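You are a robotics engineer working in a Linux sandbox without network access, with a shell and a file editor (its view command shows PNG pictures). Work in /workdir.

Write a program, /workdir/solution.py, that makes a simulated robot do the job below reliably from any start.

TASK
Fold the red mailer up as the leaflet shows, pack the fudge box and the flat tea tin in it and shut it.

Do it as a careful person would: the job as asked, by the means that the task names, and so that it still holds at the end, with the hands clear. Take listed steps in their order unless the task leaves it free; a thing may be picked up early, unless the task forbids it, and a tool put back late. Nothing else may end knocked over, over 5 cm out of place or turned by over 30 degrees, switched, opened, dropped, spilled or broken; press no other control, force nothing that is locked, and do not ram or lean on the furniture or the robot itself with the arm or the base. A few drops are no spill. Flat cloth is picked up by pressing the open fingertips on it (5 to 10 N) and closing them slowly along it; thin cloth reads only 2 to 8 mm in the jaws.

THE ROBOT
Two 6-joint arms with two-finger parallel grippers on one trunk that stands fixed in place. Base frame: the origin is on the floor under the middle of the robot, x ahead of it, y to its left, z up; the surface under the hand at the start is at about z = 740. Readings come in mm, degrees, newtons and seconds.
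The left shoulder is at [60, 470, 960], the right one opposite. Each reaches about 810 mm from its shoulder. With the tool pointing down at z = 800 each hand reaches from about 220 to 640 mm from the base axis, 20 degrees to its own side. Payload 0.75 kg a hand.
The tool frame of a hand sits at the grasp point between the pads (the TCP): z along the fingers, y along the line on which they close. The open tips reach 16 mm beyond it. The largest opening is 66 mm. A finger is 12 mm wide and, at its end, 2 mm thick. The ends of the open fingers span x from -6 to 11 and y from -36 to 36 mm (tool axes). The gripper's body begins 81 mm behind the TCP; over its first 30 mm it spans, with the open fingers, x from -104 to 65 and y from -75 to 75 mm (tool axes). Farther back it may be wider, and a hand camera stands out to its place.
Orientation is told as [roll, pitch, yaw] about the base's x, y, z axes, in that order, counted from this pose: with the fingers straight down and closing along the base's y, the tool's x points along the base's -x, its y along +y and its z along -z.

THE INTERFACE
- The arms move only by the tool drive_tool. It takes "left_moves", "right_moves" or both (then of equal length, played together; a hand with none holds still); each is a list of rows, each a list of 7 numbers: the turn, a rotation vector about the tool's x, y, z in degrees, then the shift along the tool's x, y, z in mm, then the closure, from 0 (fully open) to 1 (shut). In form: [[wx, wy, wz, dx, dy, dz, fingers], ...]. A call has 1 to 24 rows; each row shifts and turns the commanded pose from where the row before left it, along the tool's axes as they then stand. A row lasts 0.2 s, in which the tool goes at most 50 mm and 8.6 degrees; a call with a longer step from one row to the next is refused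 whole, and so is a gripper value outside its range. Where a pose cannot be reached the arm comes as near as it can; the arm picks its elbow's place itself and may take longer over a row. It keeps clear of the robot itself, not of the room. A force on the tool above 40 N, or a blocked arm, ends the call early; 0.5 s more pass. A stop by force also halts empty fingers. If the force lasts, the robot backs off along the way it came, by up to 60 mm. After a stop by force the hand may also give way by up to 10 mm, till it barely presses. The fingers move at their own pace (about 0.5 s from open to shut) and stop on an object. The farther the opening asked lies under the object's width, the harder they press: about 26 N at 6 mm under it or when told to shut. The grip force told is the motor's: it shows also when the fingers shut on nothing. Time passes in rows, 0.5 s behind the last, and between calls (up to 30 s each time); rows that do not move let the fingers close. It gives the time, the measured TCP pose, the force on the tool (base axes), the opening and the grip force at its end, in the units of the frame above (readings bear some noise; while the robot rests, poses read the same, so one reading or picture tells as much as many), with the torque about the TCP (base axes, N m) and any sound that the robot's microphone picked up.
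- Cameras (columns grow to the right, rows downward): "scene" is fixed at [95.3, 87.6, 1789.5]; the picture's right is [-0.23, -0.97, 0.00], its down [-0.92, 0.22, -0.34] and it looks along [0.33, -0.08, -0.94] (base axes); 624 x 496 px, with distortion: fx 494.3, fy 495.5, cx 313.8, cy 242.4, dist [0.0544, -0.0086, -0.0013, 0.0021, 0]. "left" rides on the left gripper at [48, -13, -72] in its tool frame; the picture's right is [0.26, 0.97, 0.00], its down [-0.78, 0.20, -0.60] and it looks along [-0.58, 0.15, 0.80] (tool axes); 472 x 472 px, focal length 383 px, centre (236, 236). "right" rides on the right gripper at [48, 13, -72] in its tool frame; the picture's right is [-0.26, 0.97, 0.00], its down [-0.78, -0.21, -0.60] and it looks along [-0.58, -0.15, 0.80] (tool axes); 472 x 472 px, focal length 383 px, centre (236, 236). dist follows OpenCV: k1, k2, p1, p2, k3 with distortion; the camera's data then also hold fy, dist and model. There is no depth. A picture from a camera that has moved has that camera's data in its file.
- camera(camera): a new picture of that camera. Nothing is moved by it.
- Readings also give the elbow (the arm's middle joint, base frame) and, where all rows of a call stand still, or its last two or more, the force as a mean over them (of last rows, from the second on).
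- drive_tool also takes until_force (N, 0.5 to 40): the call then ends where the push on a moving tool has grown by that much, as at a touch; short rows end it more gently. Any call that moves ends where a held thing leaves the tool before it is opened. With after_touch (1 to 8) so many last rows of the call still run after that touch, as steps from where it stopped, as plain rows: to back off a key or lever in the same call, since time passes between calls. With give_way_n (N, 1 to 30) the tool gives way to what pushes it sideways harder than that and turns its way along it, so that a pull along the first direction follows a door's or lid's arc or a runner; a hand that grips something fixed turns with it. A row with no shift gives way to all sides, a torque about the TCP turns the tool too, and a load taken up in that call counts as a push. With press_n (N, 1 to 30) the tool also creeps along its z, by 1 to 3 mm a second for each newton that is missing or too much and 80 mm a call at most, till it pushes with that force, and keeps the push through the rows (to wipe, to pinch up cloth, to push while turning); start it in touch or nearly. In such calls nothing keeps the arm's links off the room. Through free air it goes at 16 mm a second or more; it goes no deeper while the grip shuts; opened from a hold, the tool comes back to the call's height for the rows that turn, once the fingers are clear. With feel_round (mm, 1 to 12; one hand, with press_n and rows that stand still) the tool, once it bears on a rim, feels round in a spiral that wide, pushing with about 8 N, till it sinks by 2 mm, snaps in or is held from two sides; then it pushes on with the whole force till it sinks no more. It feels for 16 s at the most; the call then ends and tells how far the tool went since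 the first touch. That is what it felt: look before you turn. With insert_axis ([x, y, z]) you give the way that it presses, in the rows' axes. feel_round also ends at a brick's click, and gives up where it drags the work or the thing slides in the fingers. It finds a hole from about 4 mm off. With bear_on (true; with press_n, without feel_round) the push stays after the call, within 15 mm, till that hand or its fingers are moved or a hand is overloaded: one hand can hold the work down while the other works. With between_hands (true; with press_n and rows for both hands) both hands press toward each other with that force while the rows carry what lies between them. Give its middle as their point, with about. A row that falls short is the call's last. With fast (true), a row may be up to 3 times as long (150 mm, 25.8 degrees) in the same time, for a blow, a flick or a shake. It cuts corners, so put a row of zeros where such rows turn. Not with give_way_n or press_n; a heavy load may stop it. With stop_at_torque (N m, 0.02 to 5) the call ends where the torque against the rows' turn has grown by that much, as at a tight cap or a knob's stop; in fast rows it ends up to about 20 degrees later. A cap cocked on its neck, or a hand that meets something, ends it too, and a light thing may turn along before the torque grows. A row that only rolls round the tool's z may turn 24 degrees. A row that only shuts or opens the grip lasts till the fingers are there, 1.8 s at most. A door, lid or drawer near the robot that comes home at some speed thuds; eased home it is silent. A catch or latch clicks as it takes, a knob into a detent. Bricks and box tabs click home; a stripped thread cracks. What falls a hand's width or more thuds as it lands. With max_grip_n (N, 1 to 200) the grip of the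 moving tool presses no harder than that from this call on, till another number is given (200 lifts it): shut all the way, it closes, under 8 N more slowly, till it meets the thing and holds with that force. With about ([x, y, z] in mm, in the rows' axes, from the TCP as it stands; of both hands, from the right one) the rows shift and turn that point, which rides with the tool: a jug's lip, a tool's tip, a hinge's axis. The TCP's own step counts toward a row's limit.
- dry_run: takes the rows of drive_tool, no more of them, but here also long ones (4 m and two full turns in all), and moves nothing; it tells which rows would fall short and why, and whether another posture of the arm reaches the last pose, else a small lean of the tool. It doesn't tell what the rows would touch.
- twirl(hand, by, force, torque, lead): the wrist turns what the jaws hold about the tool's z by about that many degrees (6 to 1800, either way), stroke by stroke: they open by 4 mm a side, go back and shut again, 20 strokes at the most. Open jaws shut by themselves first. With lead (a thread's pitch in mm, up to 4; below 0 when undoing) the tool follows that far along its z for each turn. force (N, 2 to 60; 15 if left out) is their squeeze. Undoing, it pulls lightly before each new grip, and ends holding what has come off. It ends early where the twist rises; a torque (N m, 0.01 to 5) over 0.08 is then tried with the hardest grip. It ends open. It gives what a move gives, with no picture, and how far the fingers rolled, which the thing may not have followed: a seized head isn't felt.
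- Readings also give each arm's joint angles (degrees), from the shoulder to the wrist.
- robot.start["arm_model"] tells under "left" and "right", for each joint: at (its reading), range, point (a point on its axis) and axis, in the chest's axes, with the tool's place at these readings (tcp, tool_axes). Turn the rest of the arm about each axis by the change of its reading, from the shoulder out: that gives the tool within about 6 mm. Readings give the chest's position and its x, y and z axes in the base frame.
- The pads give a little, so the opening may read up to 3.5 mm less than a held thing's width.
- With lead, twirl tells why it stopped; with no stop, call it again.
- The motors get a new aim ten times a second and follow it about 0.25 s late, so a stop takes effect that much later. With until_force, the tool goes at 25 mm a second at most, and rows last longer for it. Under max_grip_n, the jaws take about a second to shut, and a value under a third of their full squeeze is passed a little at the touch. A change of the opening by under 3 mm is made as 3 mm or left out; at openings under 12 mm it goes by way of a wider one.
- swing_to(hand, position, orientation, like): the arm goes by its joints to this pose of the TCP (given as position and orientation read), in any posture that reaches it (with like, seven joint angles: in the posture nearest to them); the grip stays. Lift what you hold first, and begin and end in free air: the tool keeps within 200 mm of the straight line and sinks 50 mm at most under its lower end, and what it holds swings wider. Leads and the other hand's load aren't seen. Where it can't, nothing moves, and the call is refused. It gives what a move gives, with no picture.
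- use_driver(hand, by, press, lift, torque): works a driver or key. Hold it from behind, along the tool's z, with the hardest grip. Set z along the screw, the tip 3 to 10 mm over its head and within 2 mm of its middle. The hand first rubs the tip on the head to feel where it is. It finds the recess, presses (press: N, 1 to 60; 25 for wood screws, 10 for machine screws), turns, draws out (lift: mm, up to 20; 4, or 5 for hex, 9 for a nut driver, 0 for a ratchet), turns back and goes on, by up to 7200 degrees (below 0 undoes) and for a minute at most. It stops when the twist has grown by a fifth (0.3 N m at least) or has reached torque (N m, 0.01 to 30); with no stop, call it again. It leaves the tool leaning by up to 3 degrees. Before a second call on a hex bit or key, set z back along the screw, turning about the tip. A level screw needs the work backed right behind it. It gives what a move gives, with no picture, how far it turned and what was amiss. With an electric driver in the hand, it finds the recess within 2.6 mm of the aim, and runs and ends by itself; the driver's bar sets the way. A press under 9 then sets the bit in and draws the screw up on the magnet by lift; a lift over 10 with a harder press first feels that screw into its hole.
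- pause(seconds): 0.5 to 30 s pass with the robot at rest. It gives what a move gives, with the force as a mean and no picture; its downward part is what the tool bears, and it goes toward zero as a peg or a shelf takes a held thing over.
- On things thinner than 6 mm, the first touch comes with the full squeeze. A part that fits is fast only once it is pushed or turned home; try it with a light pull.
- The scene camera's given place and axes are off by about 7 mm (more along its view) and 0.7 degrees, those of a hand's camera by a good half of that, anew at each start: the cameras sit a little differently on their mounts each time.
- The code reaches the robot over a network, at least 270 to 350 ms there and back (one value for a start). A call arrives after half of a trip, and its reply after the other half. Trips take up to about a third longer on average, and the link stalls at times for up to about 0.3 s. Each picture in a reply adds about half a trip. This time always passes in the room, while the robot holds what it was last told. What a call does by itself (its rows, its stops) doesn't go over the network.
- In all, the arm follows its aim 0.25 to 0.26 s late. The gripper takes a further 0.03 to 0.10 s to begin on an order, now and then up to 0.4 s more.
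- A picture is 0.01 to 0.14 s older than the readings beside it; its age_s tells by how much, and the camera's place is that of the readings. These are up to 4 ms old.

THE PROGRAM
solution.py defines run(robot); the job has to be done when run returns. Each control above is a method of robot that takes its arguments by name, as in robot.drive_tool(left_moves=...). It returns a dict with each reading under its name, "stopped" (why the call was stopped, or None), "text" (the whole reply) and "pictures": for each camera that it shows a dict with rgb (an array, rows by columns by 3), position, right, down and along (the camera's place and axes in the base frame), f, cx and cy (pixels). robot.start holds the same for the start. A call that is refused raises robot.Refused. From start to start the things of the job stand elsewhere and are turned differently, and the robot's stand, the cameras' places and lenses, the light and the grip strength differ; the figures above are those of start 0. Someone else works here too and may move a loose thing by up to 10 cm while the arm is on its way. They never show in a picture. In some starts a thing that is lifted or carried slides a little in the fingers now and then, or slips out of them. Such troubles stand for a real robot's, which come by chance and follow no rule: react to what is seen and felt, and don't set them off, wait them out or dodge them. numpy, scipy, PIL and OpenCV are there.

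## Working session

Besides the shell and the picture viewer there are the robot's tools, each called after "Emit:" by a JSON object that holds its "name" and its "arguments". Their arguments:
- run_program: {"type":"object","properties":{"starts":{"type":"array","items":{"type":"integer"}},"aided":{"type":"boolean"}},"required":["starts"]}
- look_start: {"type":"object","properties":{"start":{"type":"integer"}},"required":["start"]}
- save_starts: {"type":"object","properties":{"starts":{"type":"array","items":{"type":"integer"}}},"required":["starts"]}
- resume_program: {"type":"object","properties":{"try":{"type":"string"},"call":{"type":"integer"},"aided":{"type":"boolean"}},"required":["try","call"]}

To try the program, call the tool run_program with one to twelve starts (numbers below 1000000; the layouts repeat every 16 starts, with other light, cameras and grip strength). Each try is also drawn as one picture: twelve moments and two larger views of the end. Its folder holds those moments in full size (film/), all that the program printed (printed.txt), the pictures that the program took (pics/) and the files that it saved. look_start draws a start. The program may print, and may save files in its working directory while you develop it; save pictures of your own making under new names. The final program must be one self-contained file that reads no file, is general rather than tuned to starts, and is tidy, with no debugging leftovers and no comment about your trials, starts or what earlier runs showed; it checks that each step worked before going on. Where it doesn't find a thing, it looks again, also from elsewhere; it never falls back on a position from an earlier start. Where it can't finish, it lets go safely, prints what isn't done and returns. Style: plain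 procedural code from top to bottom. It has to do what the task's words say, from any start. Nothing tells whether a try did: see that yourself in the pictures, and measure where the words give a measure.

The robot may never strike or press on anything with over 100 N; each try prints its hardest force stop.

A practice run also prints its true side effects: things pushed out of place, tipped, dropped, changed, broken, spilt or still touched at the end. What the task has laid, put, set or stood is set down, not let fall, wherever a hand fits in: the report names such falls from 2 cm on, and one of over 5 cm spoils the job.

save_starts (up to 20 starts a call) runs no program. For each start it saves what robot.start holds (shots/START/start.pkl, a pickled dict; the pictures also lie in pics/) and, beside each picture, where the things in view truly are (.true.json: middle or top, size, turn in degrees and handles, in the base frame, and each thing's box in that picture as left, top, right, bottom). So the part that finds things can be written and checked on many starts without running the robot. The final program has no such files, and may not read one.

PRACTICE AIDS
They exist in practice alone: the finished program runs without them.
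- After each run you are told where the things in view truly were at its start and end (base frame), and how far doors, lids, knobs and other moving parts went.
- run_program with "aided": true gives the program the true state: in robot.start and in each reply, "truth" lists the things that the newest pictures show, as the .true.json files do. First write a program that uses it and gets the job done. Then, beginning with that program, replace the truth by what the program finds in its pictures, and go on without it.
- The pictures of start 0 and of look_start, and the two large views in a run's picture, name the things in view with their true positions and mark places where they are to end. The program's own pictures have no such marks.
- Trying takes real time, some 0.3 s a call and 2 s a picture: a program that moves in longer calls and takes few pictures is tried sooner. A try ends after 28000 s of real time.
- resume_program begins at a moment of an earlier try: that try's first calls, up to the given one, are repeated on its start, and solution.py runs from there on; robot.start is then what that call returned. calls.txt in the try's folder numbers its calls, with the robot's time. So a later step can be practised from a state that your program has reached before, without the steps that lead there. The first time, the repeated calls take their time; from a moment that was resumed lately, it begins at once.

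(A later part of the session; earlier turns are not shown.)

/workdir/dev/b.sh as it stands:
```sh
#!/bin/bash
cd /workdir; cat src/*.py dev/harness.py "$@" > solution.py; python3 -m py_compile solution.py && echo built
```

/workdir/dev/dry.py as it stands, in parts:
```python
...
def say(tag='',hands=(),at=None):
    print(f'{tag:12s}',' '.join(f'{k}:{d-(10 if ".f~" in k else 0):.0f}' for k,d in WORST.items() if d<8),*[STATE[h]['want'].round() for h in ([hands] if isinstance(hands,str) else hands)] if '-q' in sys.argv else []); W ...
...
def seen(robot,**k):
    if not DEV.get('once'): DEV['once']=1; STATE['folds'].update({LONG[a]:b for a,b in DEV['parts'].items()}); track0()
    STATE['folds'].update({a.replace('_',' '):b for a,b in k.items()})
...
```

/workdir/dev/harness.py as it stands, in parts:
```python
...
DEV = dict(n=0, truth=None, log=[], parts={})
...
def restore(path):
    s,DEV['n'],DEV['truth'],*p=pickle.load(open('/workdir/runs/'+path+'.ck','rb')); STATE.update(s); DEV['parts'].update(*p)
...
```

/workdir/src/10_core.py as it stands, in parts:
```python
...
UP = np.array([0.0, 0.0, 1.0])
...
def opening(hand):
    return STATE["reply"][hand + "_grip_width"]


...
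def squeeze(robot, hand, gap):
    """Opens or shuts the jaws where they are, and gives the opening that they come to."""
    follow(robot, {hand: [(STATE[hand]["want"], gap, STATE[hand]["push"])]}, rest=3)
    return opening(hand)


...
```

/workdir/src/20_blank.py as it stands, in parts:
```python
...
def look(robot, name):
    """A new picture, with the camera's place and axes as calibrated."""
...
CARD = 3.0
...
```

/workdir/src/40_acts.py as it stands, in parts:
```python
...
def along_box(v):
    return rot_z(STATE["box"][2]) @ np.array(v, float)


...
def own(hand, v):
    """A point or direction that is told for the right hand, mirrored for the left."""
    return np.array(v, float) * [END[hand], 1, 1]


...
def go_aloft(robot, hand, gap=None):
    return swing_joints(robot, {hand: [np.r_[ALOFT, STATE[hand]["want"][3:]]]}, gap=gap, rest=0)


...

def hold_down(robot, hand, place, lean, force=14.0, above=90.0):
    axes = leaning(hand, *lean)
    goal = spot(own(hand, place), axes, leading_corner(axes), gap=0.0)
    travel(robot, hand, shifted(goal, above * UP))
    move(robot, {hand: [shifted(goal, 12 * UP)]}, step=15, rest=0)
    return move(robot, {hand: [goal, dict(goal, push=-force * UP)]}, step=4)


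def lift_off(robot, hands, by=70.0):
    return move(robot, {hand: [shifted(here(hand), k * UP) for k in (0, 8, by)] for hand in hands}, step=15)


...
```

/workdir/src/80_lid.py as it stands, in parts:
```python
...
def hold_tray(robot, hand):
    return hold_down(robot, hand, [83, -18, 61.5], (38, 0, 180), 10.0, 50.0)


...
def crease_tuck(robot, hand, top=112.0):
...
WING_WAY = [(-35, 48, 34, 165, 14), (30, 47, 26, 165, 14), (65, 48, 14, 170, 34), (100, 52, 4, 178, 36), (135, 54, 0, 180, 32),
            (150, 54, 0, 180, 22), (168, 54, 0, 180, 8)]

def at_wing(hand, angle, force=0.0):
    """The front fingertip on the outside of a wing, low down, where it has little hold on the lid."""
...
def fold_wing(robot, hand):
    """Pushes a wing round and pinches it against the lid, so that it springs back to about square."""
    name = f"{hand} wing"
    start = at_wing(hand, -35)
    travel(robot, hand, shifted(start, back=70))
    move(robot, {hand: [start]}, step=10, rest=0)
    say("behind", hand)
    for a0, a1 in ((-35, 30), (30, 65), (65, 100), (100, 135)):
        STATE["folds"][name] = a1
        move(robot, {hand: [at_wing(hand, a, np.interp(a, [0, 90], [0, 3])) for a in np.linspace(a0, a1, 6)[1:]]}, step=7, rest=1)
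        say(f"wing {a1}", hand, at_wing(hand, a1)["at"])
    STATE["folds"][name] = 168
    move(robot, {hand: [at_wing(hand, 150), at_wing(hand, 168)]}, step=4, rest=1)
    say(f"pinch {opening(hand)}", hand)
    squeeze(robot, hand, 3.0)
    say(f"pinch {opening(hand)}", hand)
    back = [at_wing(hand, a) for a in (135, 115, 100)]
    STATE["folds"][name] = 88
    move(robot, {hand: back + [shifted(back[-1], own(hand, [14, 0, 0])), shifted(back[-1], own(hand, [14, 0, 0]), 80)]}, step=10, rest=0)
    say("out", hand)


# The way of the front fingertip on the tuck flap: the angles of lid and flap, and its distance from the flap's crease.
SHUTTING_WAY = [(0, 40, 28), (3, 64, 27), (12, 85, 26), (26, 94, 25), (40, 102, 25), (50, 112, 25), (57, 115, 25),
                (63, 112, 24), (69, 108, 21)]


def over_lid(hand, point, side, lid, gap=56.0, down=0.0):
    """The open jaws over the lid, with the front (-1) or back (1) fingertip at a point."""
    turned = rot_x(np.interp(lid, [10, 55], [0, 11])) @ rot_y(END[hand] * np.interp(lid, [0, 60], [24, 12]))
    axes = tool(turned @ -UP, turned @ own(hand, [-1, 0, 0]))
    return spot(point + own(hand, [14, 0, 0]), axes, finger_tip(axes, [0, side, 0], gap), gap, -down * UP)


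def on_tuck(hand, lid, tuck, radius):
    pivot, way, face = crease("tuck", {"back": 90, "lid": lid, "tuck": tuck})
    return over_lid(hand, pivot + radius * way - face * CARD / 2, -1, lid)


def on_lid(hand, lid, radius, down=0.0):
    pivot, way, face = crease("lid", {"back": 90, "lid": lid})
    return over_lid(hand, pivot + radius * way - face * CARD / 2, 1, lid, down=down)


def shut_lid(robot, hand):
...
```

Emit:
{"name": "resume_program", "arguments": {"try": "043_start13", "call": 320, "aided": true}}

```text
start 13: the program ran to its end; ended at 999 s after 49 calls; force stops 0; side effects: none; picture: runs/045_start13/film.png
truly, at the start (base frame, mm): red mailer middle [330.0, -1.0, 741.0], turned -79.0 degrees; fudge box middle [269.0, 352.0, 748.0], turned 148.0 degrees; red mailer inside top [334.0, 0.0, 743.0], turned -79.0 degrees; flat tea tin middle [351.0, -321.0, 748.0], turned 112.0 degrees; red mailer left back ear middle [387.0, 120.0, 741.0], turned to 0.0 degrees (shut 90.0, open 0.0); red mailer left lid wing middle [468.0, 126.0, 741.0], turned to 0.0 degrees (shut 90.0, open 0.0); red mailer left inner wall middle [295.0, 177.0, 741.0], turned to -0.0 degrees (shut 90.0, open 0.0); red mailer right outer wall middle [353.0, -116.0, 741.0], turned to -0.0 degrees (shut 90.0, open 0.0); red mailer left wall top middle [301.0, 146.0, 741.0], turned to -0.0 degrees (shut 90.0, open 0.0); red mailer right wall top middle [360.0, -148.0, 741.0], turned to -0.0 degrees (shut 90.0, open 0.0); red mailer right front ear middle [274.0, -122.0, 741.0], turned to -0.0 degrees (shut 90.0, open 0.0); red mailer right inner wall middle [366.0, -179.0, 741.0], turned to -0.0 degrees (shut 90.0, open 0.0); red mailer left outer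 wall middle [308.0, 114.0, 741.0], turned to -0.0 degrees (shut 90.0, open 0.0); red mailer right back ear middle [429.0, -91.0, 741.0], turned to 0.0 degrees (shut 90.0, open 0.0); red mailer front wall middle [252.0, -17.0, 741.0], turned to 0.0 degrees (shut 90.0, open 0.0); red mailer back wall middle [410.0, 15.0, 741.0], turned to -0.0 degrees (shut 90.0, open 0.0)
truly, at the end (base frame, mm): red mailer middle [380.0, -9.0, 741.0], turned -90.0 degrees; fudge box middle [383.0, 1.0, 751.0], turned -86.0 degrees; red mailer inside top [384.0, -9.0, 743.0], turned -90.0 degrees; flat tea tin middle [377.0, -14.0, 768.0], turned 87.0 degrees; red mailer right lid wing middle [379.0, -83.0, 817.0], turned to 96.8 degrees (shut 90.0, open 0.0); red mailer right wall top middle [380.0, -94.0, 799.0], turned to 94.2 degrees (shut 90.0, open 0.0); red mailer tuck flap middle [331.0, -9.0, 862.0], turned to 48.2 degrees (shut 90.0, open 0.0); red mailer lid middle [393.0, -9.0, 833.0], turned to 47.3 degrees (shut 90.0, open 0.0); red mailer left wall top middle [381.0, 77.0, 799.0], turned to 94.7 degrees (shut 90.0, open 0.0); red mailer right outer wall middle [380.0, -97.0, 771.0], turned to 89.5 degrees (shut 90.0, open 0.0); red mailer left outer wall middle [381.0, 80.0, 771.0], turned to 89.6 degrees (shut 90.0, open 0.0); red mailer left inner wall middle [381.0, 73.0, 771.0], turned to 84.6 degrees (shut 90.0, open 0.0); red mailer back wall middle [431.0, -9.0, 771.0], turned to 91.2 degrees (shut 90.0, open 0.0); red mailer front wall middle [329.0, -9.0, 770.0], turned to 90.7 degrees (shut 90.0, open 0.0)
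truly, parts that move: red mailer left back ear turns from 90 (shut) to 0 (open) degrees: 0 at the start, 0 to 89.7 on the way, 89.5 at the end; red mailer left lid wing turns from 90 (shut) to 0 (open) degrees: 0 at the start, 0 to 172 on the way, 97 at the end; red mailer left inner wall turns from 90 (shut) to 0 (open) degrees: -0 at the start, -0 to 84.7 on the way, 84.6 at the end; red mailer right outer wall turns from 90 (shut) to 0 (open) degrees: -0 at the start, -0 to 90.4 on the way, 89.5 at the end; red mailer left wall top turns from 90 (shut) to 0 (open) degrees: -0 at the start, -0 to 95.2 on the way, 94.7 at the end; red mailer right wall top turns from 90 (shut) to 0 (open) degrees: -0 at the start, -0 to 94.6 on the way, 94.2 at the end; red mailer right front ear turns from 90 (shut) to 0 (open) degrees: -0 at the start, -0 to -0 on the way, -0 at the end; red mailer right inner wall turns from 90 (shut) to 0 (open) degrees: -0 at the start, -0 to 85.3 on the way, 85.1 at the end
[ 0.7 -0.6 -2.7] F[ 0.  3. -1.] | B=89 F=90 LID=-2 Lwing=97 Rwing=97 box 385 -10 741 yaw -90 tilt 0
[349] two | B=90 F=90 LID=-2 Lwing=97 Rwing=97 TUCK=56 box 385 -10 741 yaw -90 tilt 0
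[351] shut (0, 40, 28) l:[-13.4  33.3 181.6] e[ 0.6 -1.3  0.2] F[0. 1. 2.] | B=90 F=90 LID=-2 Lwing=97 Rwing=97 TUCK=57 box 385 -10 741 yaw -90 tilt 0
[352] shut (3, 64, 27) l:[-14.2  23.1 171.9] e[-0.2  1.1  1.1] F[3. 5. 1.] | B=90 F=90 Lwing=97 Rwing=97 TUCK=72 box 385 -10 741 yaw -90 tilt 0
[353] shut (12, 85, 26) l:[-14.3   5.  158.8] e[-0.3  0.1  3.6] F[4. 5. 2.] | B=91 F=90 LID=8 Lwing=97 Rwing=97 TUCK=86 box 385 -10 741 yaw -90 tilt 0
[354] shut (26, 94, 25) l:[-13.5 -13.6 142.1] e[0.5 0.7 4.3] F[3. 3. 3.] | B=91 F=90 LID=20 Lwing=97 Rwing=97 TUCK=95 box 385 -10 741 yaw -90 tilt 0
[355] shut (40, 102, 25) l:[-12.8 -29.9 120.5] e[ 1.2 -1.2  3.4] F[3. 2. 3.] | B=91 F=90 LID=35 Lwing=97 Rwing=97 TUCK=102 box 385 -10 741 yaw -90 tilt 0
[356] shut (50, 112, 25) l:[-12.2 -37.9 102.5] e[ 1.8 -4.4  2.2] F[-1. -2.  4.] | B=91 F=90 LID=44 Lwing=97 Rwing=97 TUCK=106 box 385 -10 741 yaw -90 tilt 0
[357] shut (57, 115, 25) l:[-12.2 -40.9  91.3] e[ 1.8 -4.4  1.9] F[-1. -2.  4.] | B=91 F=90 LID=51 Lwing=97 Rwing=97 TUCK=108 box 385 -10 741 yaw -90 tilt 0
[358] shut (63, 112, 24) l:[-12.2 -45.4  82.1] e[ 1.8 -5.1  1. ] F[ 1. -2.  4.] | B=91 F=90 LID=57 Lwing=97 Rwing=97 TUCK=105 box 385 -10 741 yaw -90 tilt 0
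[359] shut (69, 108, 21) l:[-11.9 -48.   76.5] e[ 2.1 -4.4  1.9] F[ 1. -1.  4.] | B=91 F=90 LID=59 Lwing=97 Rwing=97 TUCK=103 box 385 -10 741 yaw -90 tilt 0
[360] press (70, 55, 2) l:[-13.    5.   86.8] e[1.  4.6 6.6] F[6. 6. 2.] | B=91 F=90 LID=59 Lwing=97 Rwing=97 TUCK=101 box 385 -10 741 yaw -90 tilt 0
   !! 361 stopped in row 4 (left hand): the held thing left the tool; the commanded pose is now the measured one
[362] press (76, 68, 3) l:[-16.7 -13.1  73.6] e[-2.7  1.  -4.3] F[-5. -0.  4.] | F=90 LID=77 Lwing=97 Rwing=114 TUCK=61 box 383 -10 741 yaw -89 tilt 0
[363] press (84, 76, 4) l:[-18.3 -18.1  64.5] e[-4.3  5.9 -4.9] F[ 2.  4. 10.] | F=90 LID=86 Lwing=97 Rwing=97 TUCK=49 box 383 -9 741 yaw -89 tilt 0
[364] press (90, 80, 6) l:[-18.4 -18.2  63.5] e[-4.4 10.3  2. ] F[-1.  4. 18.] | F=91 LID=86 Lwing=97 Rwing=97 TUCK=42 box 383 -9 741 yaw -89 tilt 0
[365] off l:[-19.3 -46.2 163.8] e[-1.1 -0.5 -4. ] F[-0. -0. -2.] | B=91 F=91 LID=82 Lwing=97 Rwing=97 TUCK=48 box 383 -9 741 yaw -89 tilt 0
[369] end | B=91 F=91 LID=47 Lwing=97 Rwing=97 TUCK=48 box 380 -9 741 yaw -90 tilt 0
```

```bash
cd /workdir; head -12 runs/045_start13/printed.txt
```

```text
[324] behind r:[97.8 77.5 81.6] e[ 1.6 -1.  -1.5] F[-0.  1.  1.] | B=91 F=90 LID=-2 box 387 -11 741 yaw -90 tilt 0
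[325] wing 30 r:[106.8  42.7  86.7] e[ 4.6  1.6 -0.3] F[ 0.  7. -1.] | B=91 F=90 Rwing=14 box 385 -12 741 yaw -91 tilt 0
[326] wing 65 r:[99.1 32.9 87.1] e[6.1 3.3 0.1] F[ 4.  7. -1.] | B=91 F=90 LID=4 Rwing=26 box 383 -12 742 yaw -93 tilt 1
[327] wing 100 r:[76.6 21.7 87.6] e[-0.5 -2.9  0.6] F[ 2.  2. -2.] | B=90 F=90 LID=-2 Rwing=104 box 383 -12 743 yaw -93 tilt 1
[328] wing 135 r:[61.7 31.5 86.1] e[ 1.   1.1 -0.9] F[ 5. -4.  1.] | B=90 F=90 LID=-3 Rwing=143 box 383 -12 742 yaw -92 tilt 0
[329] pinch 8.2 r:[53.8 48.7 84.8] e[ 2.4  0.4 -2.2] F[ 4. -2.  2.] | B=90 F=90 LID=-2 Rwing=168 box 386 -11 742 yaw -91 tilt 0
[330] pinch 5.5 r:[53.3 49.1 85.1] e[ 2.   0.8 -1.9] F[ 4. -1.  2.] | B=90 F=90 Rwing=172 box 386 -11 742 yaw -90 tilt 0
[331] out r:[155.3  44.7 134.4] e[ 1.3 -2.3 -0.4] F[-1.  3. -1.] | B=90 F=90 LID=-3 Rwing=97 TUCK=56 box 386 -11 741 yaw -90 tilt 0
[335] one | B=90 LID=-3 Rwing=97 TUCK=56 box 386 -11 741 yaw -90 tilt 0
[338] held r:[ 80.  -20.7  65.2] e[ 1.  -2.7  0.6] F[-0.  3. 20.] | B=90 F=90 LID=-3 Rwing=97 TUCK=56 box 386 -11 741 yaw -90 tilt 0
[340] behind l:[-96.4  77.4  84.4] e[-0.2 -1.   1.3] F[-0.  1.  2.] | B=90 F=90 LID=-3 Rwing=97 box 386 -11 741 yaw -90 tilt 0
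[341] wing 30 l:[-105.2   43.3   84.2] e[-3.   2.3 -2.8] F[-0.  6. -1.] | B=91 F=90 Lwing=17 Rwing=97 box 385 -10 741 yaw -90 tilt 0
```

```bash
cd /workdir; python3 - <<'E'
s=open('src/80_lid.py').read()
s=s.replace("[83, -18, 61.5], (38, 0, 180), 10.0, 50.0)","[84.5, 10, 61.5], (38, -4, 90), 10.0, 50.0)")
s=s.replace("(150, 54, 0, 180, 22), (168, 54, 0, 180, 8)]","(150, 54, 0, 180, 20), (164, 54, 0, 180, 11.5)]")
s=s.replace("at_wing(hand, a, np.interp(a, [0, 90], [0, 3]))","at_wing(hand, a, np.interp(a, [-10, 20, 65, 110], [0, 5, 5, 2]))")
s=s.replace('''[at_wing(hand, 150), at_wing(hand, 168)]}, step=4, rest=1)
    say(f"pinch {opening(hand)}", hand)
    squeeze(robot, hand, 3.0)
''','''[at_wing(hand, 150), at_wing(hand, 164)]}, step=4, rest=2)
''').replace('STATE["folds"][name] = 168','STATE["folds"][name] = 161')
s=s.replace('''(26, 94, 25), (40, 102, 25), (50, 112, 25), (57, 115, 25),
                (63, 112, 24), (69, 108, 21)]''','''(26, 96, 25), (40, 107, 25), (50, 118, 25), (57, 120, 26),
                (63, 117, 26), (68, 112, 26)]''')
s=s.replace("def over_lid(hand, point, side, lid, gap=56.0, down=0.0):","def over_lid(hand, point, side, lid, push, gap=56.0):").replace("gap), gap, -down * UP)","gap), gap, push)")
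s=s.replace("face * CARD / 2, -1, lid)","face * CARD / 2, -1, lid, 3 * face + 2 * way)").replace("face * CARD / 2, 1, lid, down=down)","face * CARD / 2, 1, lid, down * face)")
open('src/80_lid.py','w').write(s)
E
cat > dev/e27.py <<'E'
def main(robot):
    restore('042_start13/308'); seen(robot); DEV['terse']=1
    hold_tray(robot,'left'); say('held','left'); seen(robot)
    crease_tuck(robot,'right'); seen(robot)
    fold_wing(robot,'right'); go_aloft(robot,'right')
    lift_off(robot,['left']); go_aloft(robot,'left'); look(robot,'scene'); seen(robot); say('one')
    hold_tray(robot,'right'); say('held','right'); seen(robot)
    fold_wing(robot,'left'); seen(robot); go_aloft(robot,'left'); look(robot,'scene'); say('two')
    shut_lid(robot,'left')
    go_aloft(robot,'left'); lift_off(robot,['right']); go_aloft(robot,'right'); look(robot,'scene'); say('end')
E
python3 dev/dry.py dev/e27.py -q | grep -E "~|held"; dev/b.sh dev/e27.py
```

```text
held         l.cam~left wing:7 [  39.   31.  104. -119.  -31.  -11.]
grip 2.0     r.f~tuck:-4 [27. 35. 99. 99. 63. 51.]
tuck 40      r.f~tuck:-5 [ 30.  31. 112. 116.  60.  -7.]
tuck 80      r.f~tuck:-5 [ 32.  35. 115. 129.  68. -58.]
tuck 112.0   r.f~tuck:-5 [ 32.  41. 113. 131.  77. -93.]
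tuck 66      r.f~tuck:-5 [ 32.  33. 115. 126.  64. -41.]
out          r.f~right wing:-6 [ 19.  26. 106.  67.  56.  67.]
one          l.cam~left wing:7
held          [  37.   30.  107. -118.  -32.  -14.]
out          l.f~left wing:-6 [ 22.  26. 105.  68.  54.  68.]
shut (0, 40, 28) l.f~tuck:-3 [ 44.  40.  56.  18.  68. 130.]
built
```

```bash
cd /workdir; sed -i 's/\[84.5, 10, 61.5\], (38, -4, 90)/[84.5, 8, 61.5], (42, -4, 90)/' src/80_lid.py; python3 dev/dry.py dev/e27.py -q | grep -E "cam|held"; dev/b.sh dev/e27.py
```

```text
held          [  38.   31.  107. -108.  -31.  -22.]
held          [  36.   30.  109. -107.  -33.  -25.]
built
```

Emit:
{"name": "resume_program", "arguments": {"try": "042_start13", "call": 308, "aided": true}}

```text
start 13: the program ran to its end; ended at 1026 s after 66 calls; force stops 0; side effects: gift mailer right roll is still touched; picture: runs/046_start13/film.png
truly, at the start (base frame, mm): red mailer middle [330.0, -1.0, 741.0], turned -79.0 degrees; fudge box middle [269.0, 352.0, 748.0], turned 148.0 degrees; red mailer inside top [334.0, 0.0, 743.0], turned -79.0 degrees; flat tea tin middle [351.0, -321.0, 748.0], turned 112.0 degrees; red mailer left back ear middle [387.0, 120.0, 741.0], turned to 0.0 degrees (shut 90.0, open 0.0); red mailer left lid wing middle [468.0, 126.0, 741.0], turned to 0.0 degrees (shut 90.0, open 0.0); red mailer left inner wall middle [295.0, 177.0, 741.0], turned to -0.0 degrees (shut 90.0, open 0.0); red mailer right outer wall middle [353.0, -116.0, 741.0], turned to -0.0 degrees (shut 90.0, open 0.0); red mailer left wall top middle [301.0, 146.0, 741.0], turned to -0.0 degrees (shut 90.0, open 0.0); red mailer right wall top middle [360.0, -148.0, 741.0], turned to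 -0.0 degrees (shut 90.0, open 0.0); red mailer right front ear middle [274.0, -122.0, 741.0], turned to -0.0 degrees (shut 90.0, open 0.0); red mailer right inner wall middle [366.0, -179.0, 741.0], turned to -0.0 degrees (shut 90.0, open 0.0); red mailer left outer wall middle [308.0, 114.0, 741.0], turned to -0.0 degrees (shut 90.0, open 0.0); red mailer right back ear middle [429.0, -91.0, 741.0], turned to 0.0 degrees (shut 90.0, open 0.0); red mailer front wall middle [252.0, -17.0, 741.0], turned to 0.0 degrees (shut 90.0, open 0.0); red mailer back wall middle [410.0, 15.0, 741.0], turned to -0.0 degrees (shut 90.0, open 0.0)
truly, at the end (base frame, mm): red mailer middle [435.0, -283.0, 927.0], turned 94.0 degrees; fudge box middle [448.0, -186.0, 807.0], turned -87.0 degrees; flat tea tin middle [444.0, -151.0, 748.0], turned -83.0 degrees; red mailer right wall top middle [437.0, -212.0, 1048.0], turned to 56.3 degrees (shut 90.0, open 0.0); red mailer right outer wall middle [435.0, -237.0, 1030.0], turned to 35.3 degrees (shut 90.0, open 0.0); red mailer right inner wall middle [440.0, -201.0, 1020.0], turned to 56.2 degrees (shut 90.0, open 0.0); red mailer right front ear middle [401.0, -225.0, 1000.0], turned to 84.7 degrees (shut 90.0, open 0.0); red mailer right lid wing middle [497.0, -164.0, 978.0], turned to 82.2 degrees (shut 90.0, open 0.0); red mailer back wall middle [497.0, -263.0, 922.0], turned to 75.7 degrees (shut 90.0, open 0.0); red mailer front wall middle [381.0, -250.0, 916.0], turned to 75.5 degrees (shut 90.0, open 0.0); red mailer lid middle [519.0, -190.0, 903.0], turned to 8.5 degrees (shut 90.0, open 0.0); red mailer tuck flap middle [513.0, -126.0, 885.0], turned to 57.1 degrees (shut 90.0, open 0.0); red mailer left lid wing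 middle [501.0, -208.0, 821.0], turned to 73.1 degrees (shut 90.0, open 0.0); red mailer left outer wall middle [440.0, -295.0, 815.0], turned to 39.3 degrees (shut 90.0, open 0.0); red mailer left inner wall middle [446.0, -251.0, 795.0], turned to 47.6 degrees (shut 90.0, open 0.0); red mailer left wall top middle [443.0, -280.0, 787.0], turned to 38.2 degrees (shut 90.0, open 0.0)
truly, parts that move: red mailer left back ear turns from 90 (shut) to 0 (open) degrees: 0 at the start, 0 to 0 on the way, 0 at the end; red mailer left lid wing turns from 90 (shut) to 0 (open) degrees: 0 at the start, 0 to 164.9 on the way, 73.1 at the end; red mailer left inner wall turns from 90 (shut) to 0 (open) degrees: -0 at the start, -0 to 100.1 on the way, 47.6 at the end; red mailer right outer wall turns from 90 (shut) to 0 (open) degrees: -0 at the start, -0 to 90.4 on the way, 35.3 at the end; red mailer left wall top turns from 90 (shut) to 0 (open) degrees: -0 at the start, -0 to 95.1 on the way, 38.2 at the end; red mailer right wall top turns from 90 (shut) to 0 (open) degrees: -0 at the start, -0 to 94.7 on the way, 56.3 at the end; red mailer right front ear turns from 90 (shut) to 0 (open) degrees: -0 at the start, -0 to 84.7 on the way, 84.7 at the end; red mailer right inner wall turns from 90 (shut) to 0 (open) degrees: -0 at the start, -0 to 88 on the way, 56.2 at the end
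| B=89 F=90 Lin=62 Lout=50 Ltop=57 Lwing=89 Rwing=88 TUCK=66 box 419 144 741 yaw -82 tilt 0
[358] shut (3, 64, 27) l:[-13.5  15.2 168.2] e[ 0.5 -6.8 -2.6] F[3. 4. 1.] | B=90 F=90 Lin=62 Lout=50 Ltop=58 Lwing=89 Rwing=88 TUCK=80 box 419 144 741 yaw -82 tilt 0
[359] shut (12, 85, 26) l:[-13.6  -0.7 153.2] e[ 0.4 -5.6 -1.9] F[3. 1. 2.] | B=91 F=90 LID=9 Lin=62 Lout=50 Ltop=58 Lwing=89 Rwing=88 TUCK=93 box 419 144 741 yaw -82 tilt 0
[360] shut (26, 96, 25) l:[-17.  -16.  133.8] e[-3.  -2.1 -3.2] F[1. 2. 2.] | B=91 F=90 LID=12 Lin=63 Lout=50 Ltop=57 Lwing=88 Rwing=88 TUCK=108 box 419 144 741 yaw -82 tilt 0
[361] shut (40, 107, 25) l:[-19.7 -21.6 115.4] e[-5.7  5.4 -0.3] F[2. 6. 3.] | B=91 F=90 LID=13 Lin=64 Lout=50 Ltop=57 Lwing=88 Rwing=88 TUCK=60 box 419 144 741 yaw -82 tilt 0
[362] shut (50, 118, 25) l:[-19.8 -21.7 103. ] e[-5.8  9.3  3.5] F[0. 6. 7.] | B=91 F=90 LID=15 Lin=71 Lout=51 Ltop=50 Lwing=87 Rwing=88 TUCK=60 box 418 144 741 yaw -82 tilt 0
[363] shut (57, 120, 26) l:[-18.5 -20.5  94.6] e[-4.5 13.9  6.5] F[-1.  6.  9.] | B=91 F=90 LID=16 Lin=73 Lout=51 Ltop=48 Lwing=87 Rwing=88 TUCK=60 box 418 144 741 yaw -82 tilt 0
[364] shut (63, 117, 26) l:[-17.8 -20.6  89.8] e[-3.8 17.6 10.8] F[ 0.  9. 11.] | B=91 F=90 LID=18 Lin=77 Lout=52 Ltop=44 Lwing=86 Rwing=88 TUCK=60 box 418 144 741 yaw -82 tilt 0
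[365] shut (68, 112, 26) l:[-17.  -20.5  85.6] e[-3.  21.3 14.5] F[-1. 10. 14.] | B=91 F=90 LID=18 Lin=80 Lout=53 Ltop=41 Lwing=86 Rwing=88 TUCK=60 box 418 144 741 yaw -82 tilt 0
[366] press (70, 55, 2) l:[-22.   21.7  98. ] e[-8.  21.4 17.8] F[-3. 15. 10.] | B=91 F=90 LID=20 Lout=54 Ltop=34 Lwing=87 Rwing=88 TUCK=60 box 409 144 741 yaw -78 tilt 0
[367] press (76, 68, 3) l:[-24.2  10.7  97.5] e[-10.2  24.9  19.6] F[-6. 17. 14.] | B=91 F=90 LID=22 Lout=55 Ltop=28 Lwing=88 Rwing=88 TUCK=60 box 401 142 741 yaw -73 tilt 0
[368] press (84, 76, 4) l:[-23.1   9.5  95.6] e[-9.1 33.5 26.1] F[-11.  17.  26.] | B=91 F=91 LID=23 Lin=97 Lout=56 Ltop=24 Lwing=89 Rwing=88 TUCK=60 box 400 142 741 yaw -73 tilt 0
[369] press (90, 80, 6) l:[-22.3   9.   93.2] e[-8.3 37.5 31.7] F[-8. 18. 34.] | B=91 F=91 LID=24 Lin=100 Lout=57 Ltop=20 Lwing=91 Rwing=88 TUCK=60 box 400 142 741 yaw -73 tilt 0
[370] off l:[-22.  -17.1 195.5] e[-1.6  0.9 -0.5] F[-0. -0. -2.] | B=91 F=91 LID=9 Lin=69 Lout=54 Ltop=50 Lwing=89 Rwing=88 TUCK=57 box 395 141 741 yaw -70 tilt 0
[374] end | B=76 F=76 LID=8 Lin=48 Lout=39 Ltop=-68 Lwing=73 Rin=56 Rout=35 Rtop=56 Rwing=82 TUCK=57 box 435 -283 927 yaw 95 tilt 105
```

```bash
cd /workdir; head -26 runs/046_start13/printed.txt
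```

```text
[314] held l:[-84.3   6.2  60.6] e[-0.8 -2.9 -2. ] F[ 2.  2. 18.] | B=89 F=90 LID=-6 box 387 -12 741 yaw -90 tilt 0
[317] around r:[ 52.3  62.4 179.8] e[ 0.3 -0.9 -2.6] F[ 2. -3.  0.] | B=89 F=90 LID=-6 box 387 -11 741 yaw -90 tilt 0
[318] grip 2.0 r:[ 52.   62.8 180.1] e[ 0.  -0.5 -2.3] F[ 2. -3.  1.] | B=89 F=90 LID=-5 box 387 -11 742 yaw -90 tilt 0
[319] tuck 40 r:[ 51.6  33.8 176.5] e[-0.4 -2.3 -0.8] F[-1.  1. -1.] | B=90 F=90 LID=3 TUCK=33 box 387 -11 742 yaw -90 tilt 0
[320] tuck 80 r:[ 51.4  25.5 164.3] e[-0.6 -2.4  1.1] F[ 1. -0.  4.] | B=90 F=90 LID=4 TUCK=75 box 387 -11 741 yaw -90 tilt 0
[321] tuck 112.0 r:[ 51.5  29.  153. ] e[-0.5 -0.2  3. ] F[ 2. -4.  6.] | B=90 F=90 LID=3 Rwing=-7 TUCK=109 box 387 -11 741 yaw -90 tilt 0
[322] tuck 66 r:[ 51.6  28.2 168.8] e[-0.4 -1.4  0.1] F[ 0. -1. -0.] | B=90 F=90 LID=2 TUCK=63 box 387 -11 741 yaw -90 tilt 0
[323] free r:[122.   14.8 174.3] e[ 1.5 -1.5 -0.3] F[-0.  3. -1.] | B=90 F=90 TUCK=57 box 387 -11 741 yaw -90 tilt 0
[327] behind r:[95.9 75.5 83.2] e[-0.3 -2.9  0.1] F[-0.  1.  1.] | B=90 F=90 TUCK=56 box 387 -11 741 yaw -90 tilt 0
[328] wing 30 r:[100.8  35.5  84.6] e[-1.4 -5.6 -2.4] F[ 1.  7. -2.] | B=91 F=90 LID=4 Rwing=28 TUCK=56 box 386 -11 741 yaw -91 tilt 0
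[329] wing 65 r:[92.2 24.6 86.6] e[-0.8 -4.9 -0.4] F[ 1.  5. -2.] | B=91 F=90 LID=2 Rwing=60 TUCK=56 box 383 -12 743 yaw -92 tilt 1
[330] wing 100 r:[77.2 22.1 87.6] e[ 0.  -2.6  0.6] F[ 1.  2. -1.] | B=90 F=90 Rwing=102 TUCK=56 box 383 -12 743 yaw -92 tilt 1
[331] wing 135 r:[60.8 31.  85.7] e[ 0.1  0.7 -1.3] F[ 4. -4.  2.] | B=90 F=90 LID=-3 Rwing=145 TUCK=56 box 384 -12 742 yaw -92 tilt 0
[332] pinch 11.5 r:[52.9 45.7 85. ] e[ 0.9 -2.4 -2. ] F[ 3. -4.  1.] | B=89 F=90 LID=-4 Rwing=164 TUCK=56 box 384 -12 742 yaw -92 tilt 0
[333] out r:[153.8  46.7 134.5] e[-0.1 -0.2 -0.2] F[-1.  3. -3.] | B=89 F=90 LID=-3 Rwing=89 TUCK=56 box 384 -11 742 yaw -92 tilt 0
[337] one | B=89 F=90 LID=-3 Lin=60 Lout=49 Ltop=57 Rwing=88 TUCK=56 box 421 143 741 yaw -84 tilt 0
[342] held r:[82.5  6.5 61.9] e[-0.9 -2.6 -0.6] F[ 3. -2. 17.] | B=89 F=90 LID=-3 Lin=60 Lout=49 Ltop=57 Rwing=88 TUCK=56 box 421 143 741 yaw -84 tilt 0
[347] behind l:[-97.3  77.6  81.3] e[-1.2 -0.8 -1.7] F[ 1. -0.  2.] | B=89 F=90 LID=-2 Lin=60 Lout=49 Ltop=57 Rwing=88 TUCK=56 box 421 143 741 yaw -84 tilt 0
[348] wing 30 l:[-103.5   36.6   83.3] e[-1.3 -4.4 -3.7] F[-3.  5. -1.] | B=91 F=90 Lin=60 Lout=50 Ltop=57 Lwing=24 Rwing=88 TUCK=56 box 420 143 742 yaw -83 tilt 0
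[349] wing 65 l:[-93.2  26.7  85.9] e[-0.2 -2.8 -1.1] F[-4.  4. -1.] | B=91 F=90 LID=2 Lin=61 Lout=50 Ltop=58 Lwing=54 Rwing=88 TUCK=56 box 417 144 743 yaw -82 tilt 1
[350] wing 100 l:[-78.7  23.9  84.9] e[-1.6 -0.7 -2.1] F[-2.  3. -2.] | B=90 F=90 Lin=62 Lout=50 Ltop=58 Lwing=98 Rwing=88 TUCK=56 box 418 144 743 yaw -82 tilt 1
[351] wing 135 l:[-64.1  32.   85.1] e[-3.4  1.6 -1.9] F[-3.  1.  1.] | B=88 F=90 LID=-4 Lin=62 Lout=50 Ltop=57 Lwing=136 Rwing=88 TUCK=56 box 418 144 742 yaw -82 tilt 1
[352] pinch 12.0 l:[-52.6  47.   84.1] e[-0.6 -1.1 -2.9] F[-3. -3.  2.] | B=88 F=90 LID=-2 Lin=62 Lout=50 Ltop=57 Lwing=165 Rwing=88 TUCK=56 box 418 144 741 yaw -82 tilt 0
[353] out l:[-153.7   48.1  132.9] e[ 0.2  1.1 -1.9] F[-0. -1. -2.] | B=88 F=90 LID=-3 Lin=62 Lout=50 Ltop=57 Lwing=89 Rwing=88 TUCK=56 box 419 144 741 yaw -82 tilt 0
[355] two | B=88 F=90 LID=-3 Lin=62 Lout=50 Ltop=57 Lwing=89 Rwing=88 TUCK=56 box 419 144 741 yaw -82 tilt 0
[357] shut (0, 40, 28) l:[-13.4  28.5 178.5] e[ 0.6 -6.1 -2.9] F[-1.  0.  3.] | B=89 F=90 Lin=62 Lout=50 Ltop=57 Lwing=89 Rwing=88 TUCK=66 box 419 144 741 yaw -82 tilt 0
```

```bash
cd /workdir; python3 - <<'E'
s=open('src/80_lid.py').read()
s=s.replace("[84.5, 8, 61.5], (42, -4, 90), 10.0, 50.0)","[88, 8, 61.5], (40, -4, 220), [-2, 0, -9], 50.0)")
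open('src/80_lid.py','w').write(s)
s=open('src/40_acts.py').read()
s=s.replace("def hold_down(robot, hand, place, lean, force=14.0, above=90.0):","def hold_down(robot, hand, place, lean, push=(0, 0, -14), above=90.0):").replace("[goal, dict(goal, push=-force * UP)]}, step=4)\n\n\ndef lift_off","[goal, dict(goal, push=along_box(own(hand, push)))]}, step=4)\n\n\ndef lift_off")
open('src/40_acts.py','w').write(s)
E
python3 dev/dry.py dev/e27.py -q | grep -E "cam|held|rail|hands|d405"; dev/b.sh dev/e27.py
```

```text
held          [ 38.  31. 106.  66.  31.  33.]
held          [ 36.  30. 108.  67.  32.  30.]
built
```

Emit:
{"name": "resume_program", "arguments": {"try": "042_start13", "call": 308, "aided": true}}

```text
start 13: the program ran to its end; ended at 998 s after 59 calls; force stops 0; side effects: none; picture: runs/047_start13/film.png
truly, at the start (base frame, mm): red mailer middle [330.0, -1.0, 741.0], turned -79.0 degrees; fudge box middle [269.0, 352.0, 748.0], turned 148.0 degrees; red mailer inside top [334.0, 0.0, 743.0], turned -79.0 degrees; flat tea tin middle [351.0, -321.0, 748.0], turned 112.0 degrees; red mailer left back ear middle [387.0, 120.0, 741.0], turned to 0.0 degrees (shut 90.0, open 0.0); red mailer left lid wing middle [468.0, 126.0, 741.0], turned to 0.0 degrees (shut 90.0, open 0.0); red mailer left inner wall middle [295.0, 177.0, 741.0], turned to -0.0 degrees (shut 90.0, open 0.0); red mailer right outer wall middle [353.0, -116.0, 741.0], turned to -0.0 degrees (shut 90.0, open 0.0); red mailer left wall top middle [301.0, 146.0, 741.0], turned to -0.0 degrees (shut 90.0, open 0.0); red mailer right wall top middle [360.0, -148.0, 741.0], turned to -0.0 degrees (shut 90.0, open 0.0); red mailer right front ear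 middle [274.0, -122.0, 741.0], turned to -0.0 degrees (shut 90.0, open 0.0); red mailer right inner wall middle [366.0, -179.0, 741.0], turned to -0.0 degrees (shut 90.0, open 0.0); red mailer left outer wall middle [308.0, 114.0, 741.0], turned to -0.0 degrees (shut 90.0, open 0.0); red mailer right back ear middle [429.0, -91.0, 741.0], turned to 0.0 degrees (shut 90.0, open 0.0); red mailer front wall middle [252.0, -17.0, 741.0], turned to 0.0 degrees (shut 90.0, open 0.0); red mailer back wall middle [410.0, 15.0, 741.0], turned to -0.0 degrees (shut 90.0, open 0.0)
truly, at the end (base frame, mm): red mailer middle [369.0, 2.0, 741.0], turned -73.0 degrees; fudge box middle [367.0, 11.0, 751.0], turned -69.0 degrees; red mailer inside top [373.0, 3.0, 743.0], turned -73.0 degrees; flat tea tin middle [365.0, -5.0, 768.0], turned 103.0 degrees; red mailer left lid wing middle [352.0, 99.0, 833.0], turned to -10.8 degrees (shut 90.0, open 0.0); red mailer right lid wing middle [410.0, -87.0, 833.0], turned to -11.3 degrees (shut 90.0, open 0.0); red mailer left wall top middle [344.0, 83.0, 799.0], turned to 94.9 degrees (shut 90.0, open 0.0); red mailer left outer wall middle [343.0, 87.0, 771.0], turned to 89.5 degrees (shut 90.0, open 0.0); red mailer right wall top middle [395.0, -79.0, 799.0], turned to 94.5 degrees (shut 90.0, open 0.0); red mailer tuck flap middle [317.0, -14.0, 862.0], turned to 30.4 degrees (shut 90.0, open 0.0); red mailer lid middle [379.0, 5.0, 829.0], turned to 52.5 degrees (shut 90.0, open 0.0); red mailer back wall middle [418.0, 17.0, 771.0], turned to 90.9 degrees (shut 90.0, open 0.0)
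truly, parts that move: red mailer left back ear turns from 90 (shut) to 0 (open) degrees: 0 at the start, 0 to 0 on the way, 0 at the end; red mailer left lid wing turns from 90 (shut) to 0 (open) degrees: 0 at the start, -24.6 to 0.8 on the way, -10.8 at the end; red mailer left inner wall turns from 90 (shut) to 0 (open) degrees: -0 at the start, -0 to 85.2 on the way, 84.3 at the end; red mailer right outer wall turns from 90 (shut) to 0 (open) degrees: -0 at the start, -0 to 89.6 on the way, 89.5 at the end; red mailer left wall top turns from 90 (shut) to 0 (open) degrees: -0 at the start, -0 to 95.1 on the way, 94.9 at the end; red mailer right wall top turns from 90 (shut) to 0 (open) degrees: -0 at the start, -0 to 95.4 on the way, 94.5 at the end; red mailer right front ear turns from 90 (shut) to 0 (open) degrees: -0 at the start, -0 to -0 on the way, -0 at the end; red mailer right inner wall turns from 90 (shut) to 0 (open) degrees: -0 at the start, -0 to 85 on the way, 85 at the end
-2 TUCK=56 box 393 -7 741 yaw -87 tilt 0
[346] out l:[-152.8   44.5  133.9] e[ 1.2 -2.4 -0.8] F[ 2.  3. -2.] | B=91 F=90 LID=40 Lwing=-3 Rwing=-2 TUCK=56 box 389 -5 742 yaw -85 tilt 0
[348] two | B=91 F=90 LID=40 Lwing=-3 Rwing=-2 TUCK=56 box 389 -5 741 yaw -85 tilt 0
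[350] shut (0, 40, 28) l:[-10.8  24.9 177.7] e[ 3.2 -9.7 -3.8] F[-0. -0.  0.] | B=91 F=90 LID=40 Lwing=-3 Rwing=-2 TUCK=56 box 389 -5 741 yaw -85 tilt 0
[351] shut (3, 64, 27) l:[-13.6  13.5 161.6] e[ 0.4 -8.6 -9.2] F[ 5.  4. -0.] | B=91 F=90 LID=40 Lwing=-3 Rwing=-2 TUCK=56 box 389 -5 741 yaw -85 tilt 0
[352] shut (12, 85, 26) l:[-15.3  -0.7 144.3] e[ -1.3  -5.6 -10.8] F[ 3.  1. -1.] | B=91 F=90 LID=40 Lwing=-3 Rwing=-2 TUCK=56 box 389 -5 741 yaw -85 tilt 0
[353] shut (26, 96, 25) l:[-19.1 -16.3 127.6] e[-5.1 -2.4 -9.5] F[ 4.  3. -1.] | B=91 F=90 LID=46 Lwing=-3 Rwing=-2 TUCK=56 box 389 -5 741 yaw -85 tilt 0
[354] shut (40, 107, 25) l:[-17.  -26.  110.1] e[-3.   1.  -5.6] F[1. 0. 3.] | B=91 F=90 LID=58 Lwing=-4 Rwing=-5 TUCK=56 box 389 -5 741 yaw -85 tilt 0
[355] shut (50, 118, 25) l:[-16.3 -29.   96.4] e[-2.3  2.  -3.1] F[-1.  0.  3.] | B=91 F=90 LID=67 Lwing=-10 Rwing=-11 TUCK=56 box 389 -5 741 yaw -85 tilt 0
[356] shut (57, 120, 26) l:[-16.5 -32.2  88. ] e[-2.5  2.2 -0. ] F[ 1. -1.  4.] | B=91 F=90 LID=72 Lwing=-14 Rwing=-15 TUCK=56 box 389 -5 741 yaw -85 tilt 0
[357] shut (63, 117, 26) l:[-16.8 -34.   80.5] e[-2.8  4.3  1.5] F[ 0. -0.  3.] | B=91 F=90 LID=77 Lwing=-17 Rwing=-18 TUCK=56 box 389 -5 741 yaw -85 tilt 0
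[358] shut (68, 112, 26) l:[-16.6 -35.5  72.7] e[-2.6  6.3  1.6] F[2. 2. 5.] | B=91 F=90 LID=82 Lwing=-20 Rwing=-22 TUCK=56 box 389 -5 741 yaw -85 tilt 0
[359] press (70, 55, 2) l:[-16.7   1.   80.2] e[-2.7  0.7  0. ] F[2. 4. 2.] | B=91 F=90 LID=85 Lwing=-22 Rwing=-23 TUCK=55 box 380 -1 742 yaw -79 tilt 0
[360] press (76, 68, 3) l:[-16.1 -11.8  79.4] e[-2.1  2.3  1.5] F[5. 5. 3.] | B=91 F=90 LID=85 Lwing=-23 Rwing=-24 TUCK=51 box 371 2 742 yaw -74 tilt 0
[361] press (84, 76, 4) l:[-16.4 -13.8  76.3] e[-2.4 10.1  6.9] F[-1.  7. 17.] | B=91 F=90 LID=87 Lwing=-24 Rwing=-25 TUCK=27 box 370 2 742 yaw -73 tilt 1
[362] press (90, 80, 6) l:[-16.5 -14.4  74.9] e[-2.5 14.1 13.4] F[-3.  8. 22.] | B=91 F=90 LID=88 Lwing=-25 Rwing=-26 TUCK=10 box 370 2 742 yaw -73 tilt 1
[363] off l:[-16.2 -42.6 178.5] e[-0.1 -0.7 -0.6] F[-1.  1. -2.] | B=91 F=90 LID=52 Lwing=-11 Rwing=-11 TUCK=30 box 369 2 742 yaw -73 tilt 0
[367] end | B=91 LID=52 Lwing=-11 Rwing=-11 TUCK=30 box 369 2 741 yaw -73 tilt 0
```

```bash
cd /workdir; head -20 runs/047_start13/printed.txt | grep -E "held|wing 65|one"
```

```text
[311] held l:[-83.3   2.3  63.2] e[ 1.  -3.5 -1.3] F[-1.  1. 13.] | B=89 F=90 LID=-6 box 387 -12 741 yaw -90 tilt 0
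[326] wing 65 r:[92.6 26.5 87.3] e[-0.4 -3.1  0.3] F[ 3.  5. -2.] | B=91 F=90 Rwing=14 TUCK=57 box 376 -11 741 yaw -97 tilt 0
[334] one | B=91 F=90 Rwing=8 TUCK=56 box 369 -10 741 yaw -101 tilt 0
[337] held r:[86.   2.2 62.1] e[ 1.7 -3.7 -2.4] F[ 1.  1. 20.] | B=91 F=90 LID=39 Lwing=-4 Rwing=-2 TUCK=56 box 395 -8 742 yaw -88 tilt 0
[342] wing 65 l:[-86.2  22.2  88.3] e[ 6.9 -7.3  1.3] F[ 1.  4. -1.] | B=91 F=90 LID=50 Rwing=-2 TUCK=56 box 393 -7 741 yaw -87 tilt 0
```

```bash
cd /workdir; head -27 runs/047_start13/printed.txt | cut -c1-170
```

```text
[311] held l:[-83.3   2.3  63.2] e[ 1.  -3.5 -1.3] F[-1.  1. 13.] | B=89 F=90 LID=-6 box 387 -12 741 yaw -90 tilt 0
[314] around r:[ 51.9  61.8 180.7] e[-0.1 -1.5 -1.7] F[ 2. -3.  0.] | B=89 F=90 LID=-6 box 387 -12 741 yaw -90 tilt 0
[315] grip 2.0 r:[ 51.5  62.3 181. ] e[-0.5 -1.  -1.4] F[ 2. -3.  1.] | B=89 F=90 LID=-5 box 387 -12 742 yaw -90 tilt 0
[316] tuck 40 r:[ 51.1  34.2 176.8] e[-0.9 -1.9 -0.6] F[1. 1. 1.] | B=90 F=90 LID=3 TUCK=35 box 387 -12 741 yaw -90 tilt 0
[317] tuck 80 r:[ 51.5  26.9 164.4] e[-0.5 -1.   1.2] F[ 0. -0.  4.] | B=90 F=90 LID=2 TUCK=77 box 387 -12 741 yaw -90 tilt 0
[318] tuck 112.0 r:[ 51.4  29.5 153. ] e[-0.6  0.2  3. ] F[ 3. -3.  6.] | B=90 F=90 Rwing=-7 TUCK=110 box 387 -12 741 yaw -90 tilt 0
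[319] tuck 66 r:[ 51.4  27.8 169.1] e[-0.6 -1.8  0.4] F[-0. -0. -0.] | B=91 F=90 TUCK=63 box 387 -12 741 yaw -90 tilt 0
[320] free r:[120.3  15.7 174.3] e[-0.2 -0.6 -0.4] F[-2.  3. -2.] | B=91 F=90 LID=-2 TUCK=57 box 387 -12 741 yaw -90 tilt 0
[324] behind r:[97.8 77.4 81.7] e[ 1.6 -1.  -1.3] F[-0.  1.  2.] | B=91 F=90 LID=-2 TUCK=57 box 387 -12 741 yaw -90 tilt 0
[325] wing 30 r:[104.3  35.8  85. ] e[ 2.1 -5.2 -2. ] F[ 2.  6. -0.] | B=91 F=90 Rwing=23 TUCK=57 box 385 -12 741 yaw -91 tilt 0
[326] wing 65 r:[92.6 26.5 87.3] e[-0.4 -3.1  0.3] F[ 3.  5. -2.] | B=91 F=90 Rwing=14 TUCK=57 box 376 -11 741 yaw -97 tilt 0
[327] wing 100 r:[77.2 24.9 89.4] e[0.1 0.3 2.4] F[-0.  5. -1.] | B=91 F=90 LID=6 Rwing=14 TUCK=56 box 373 -10 741 yaw -99 tilt 0
[328] wing 135 r:[62.5 33.4 86.8] e[ 1.7  3.  -0.2] F[ 3. -1.  2.] | B=91 F=90 LID=7 Rwing=12 TUCK=56 box 373 -10 741 yaw -99 tilt 0
[329] pinch 11.2 r:[53.3 47.2 84.6] e[ 1.3 -0.9 -2.4] F[ 3. -2.  1.] | B=91 F=90 LID=3 Rwing=9 TUCK=56 box 373 -10 741 yaw -99 tilt 0
[330] out r:[155.7  46.2 134.4] e[ 1.8 -0.8 -0.4] F[-1.  2. -1.] | B=91 F=90 Rwing=8 TUCK=56 box 369 -10 741 yaw -101 tilt 0
[334] one | B=91 F=90 Rwing=8 TUCK=56 box 369 -10 741 yaw -101 tilt 0
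[337] held r:[86.   2.2 62.1] e[ 1.7 -3.7 -2.4] F[ 1.  1. 20.] | B=91 F=90 LID=39 Lwing=-4 Rwing=-2 TUCK=56 box 395 -8 742 yaw -88 tilt 0
[340] behind l:[-96.3  76.9  84.2] e[-0.1 -1.6  1.1] F[0. 0. 2.] | B=91 F=90 LID=39 Lwing=-4 Rwing=-2 TUCK=56 box 395 -8 741 yaw -88 tilt 0
[341] wing 30 l:[-98.6  33.1  84. ] e[ 3.6 -8.  -3. ] F[ 1.  5. -2.] | B=91 F=90 LID=44 Rwing=-2 TUCK=56 box 394 -7 742 yaw -88 tilt 0
[342] wing 65 l:[-86.2  22.2  88.3] e[ 6.9 -7.3  1.3] F[ 1.  4. -1.] | B=91 F=90 LID=50 Rwing=-2 TUCK=56 box 393 -7 741 yaw -87 tilt 0
[343] wing 100 l:[-74.4  22.9  88.4] e[ 2.8 -1.7  1.4] F[ 1.  4. -1.] | B=91 F=90 LID=48 Rwing=-2 TUCK=56 box 393 -7 741 yaw -87 tilt 0
[344] wing 135 l:[-58.8  31.7  88.9] e[2.  1.4 1.9] F[-2. -2.  2.] | B=91 F=90 LID=45 Rwing=-2 TUCK=56 box 393 -7 741 yaw -87 tilt 0
[345] pinch 11.2 l:[-51.8  49.4  85.2] e[ 0.1  1.3 -1.8] F[-2. -2.  1.] | B=91 F=90 LID=40 Lwing=-3 Rwing=-2 TUCK=56 box 393 -7 741 yaw -87 tilt 0
[346] out l:[-152.8   44.5  133.9] e[ 1.2 -2.4 -0.8] F[ 2.  3. -2.] | B=91 F=90 LID=40 Lwing=-3 Rwing=-2 TUCK=56 box 389 -5 742 yaw -85 tilt 0
[348] two | B=91 F=90 LID=40 Lwing=-3 Rwing=-2 TUCK=56 box 389 -5 741 yaw -85 tilt 0
[350] shut (0, 40, 28) l:[-10.8  24.9 177.7] e[ 3.2 -9.7 -3.8] F[-0. -0.  0.] | B=91 F=90 LID=40 Lwing=-3 Rwing=-2 TUCK=56 box 389 -5 741 yaw -85 tilt 0
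[351] shut (3, 64, 27) l:[-13.6  13.5 161.6] e[ 0.4 -8.6 -9.2] F[ 5.  4. -0.] | B=91 F=90 LID=40 Lwing=-3 Rwing=-2 TUCK=56 box 389 -5 741 yaw -85 tilt 0
```

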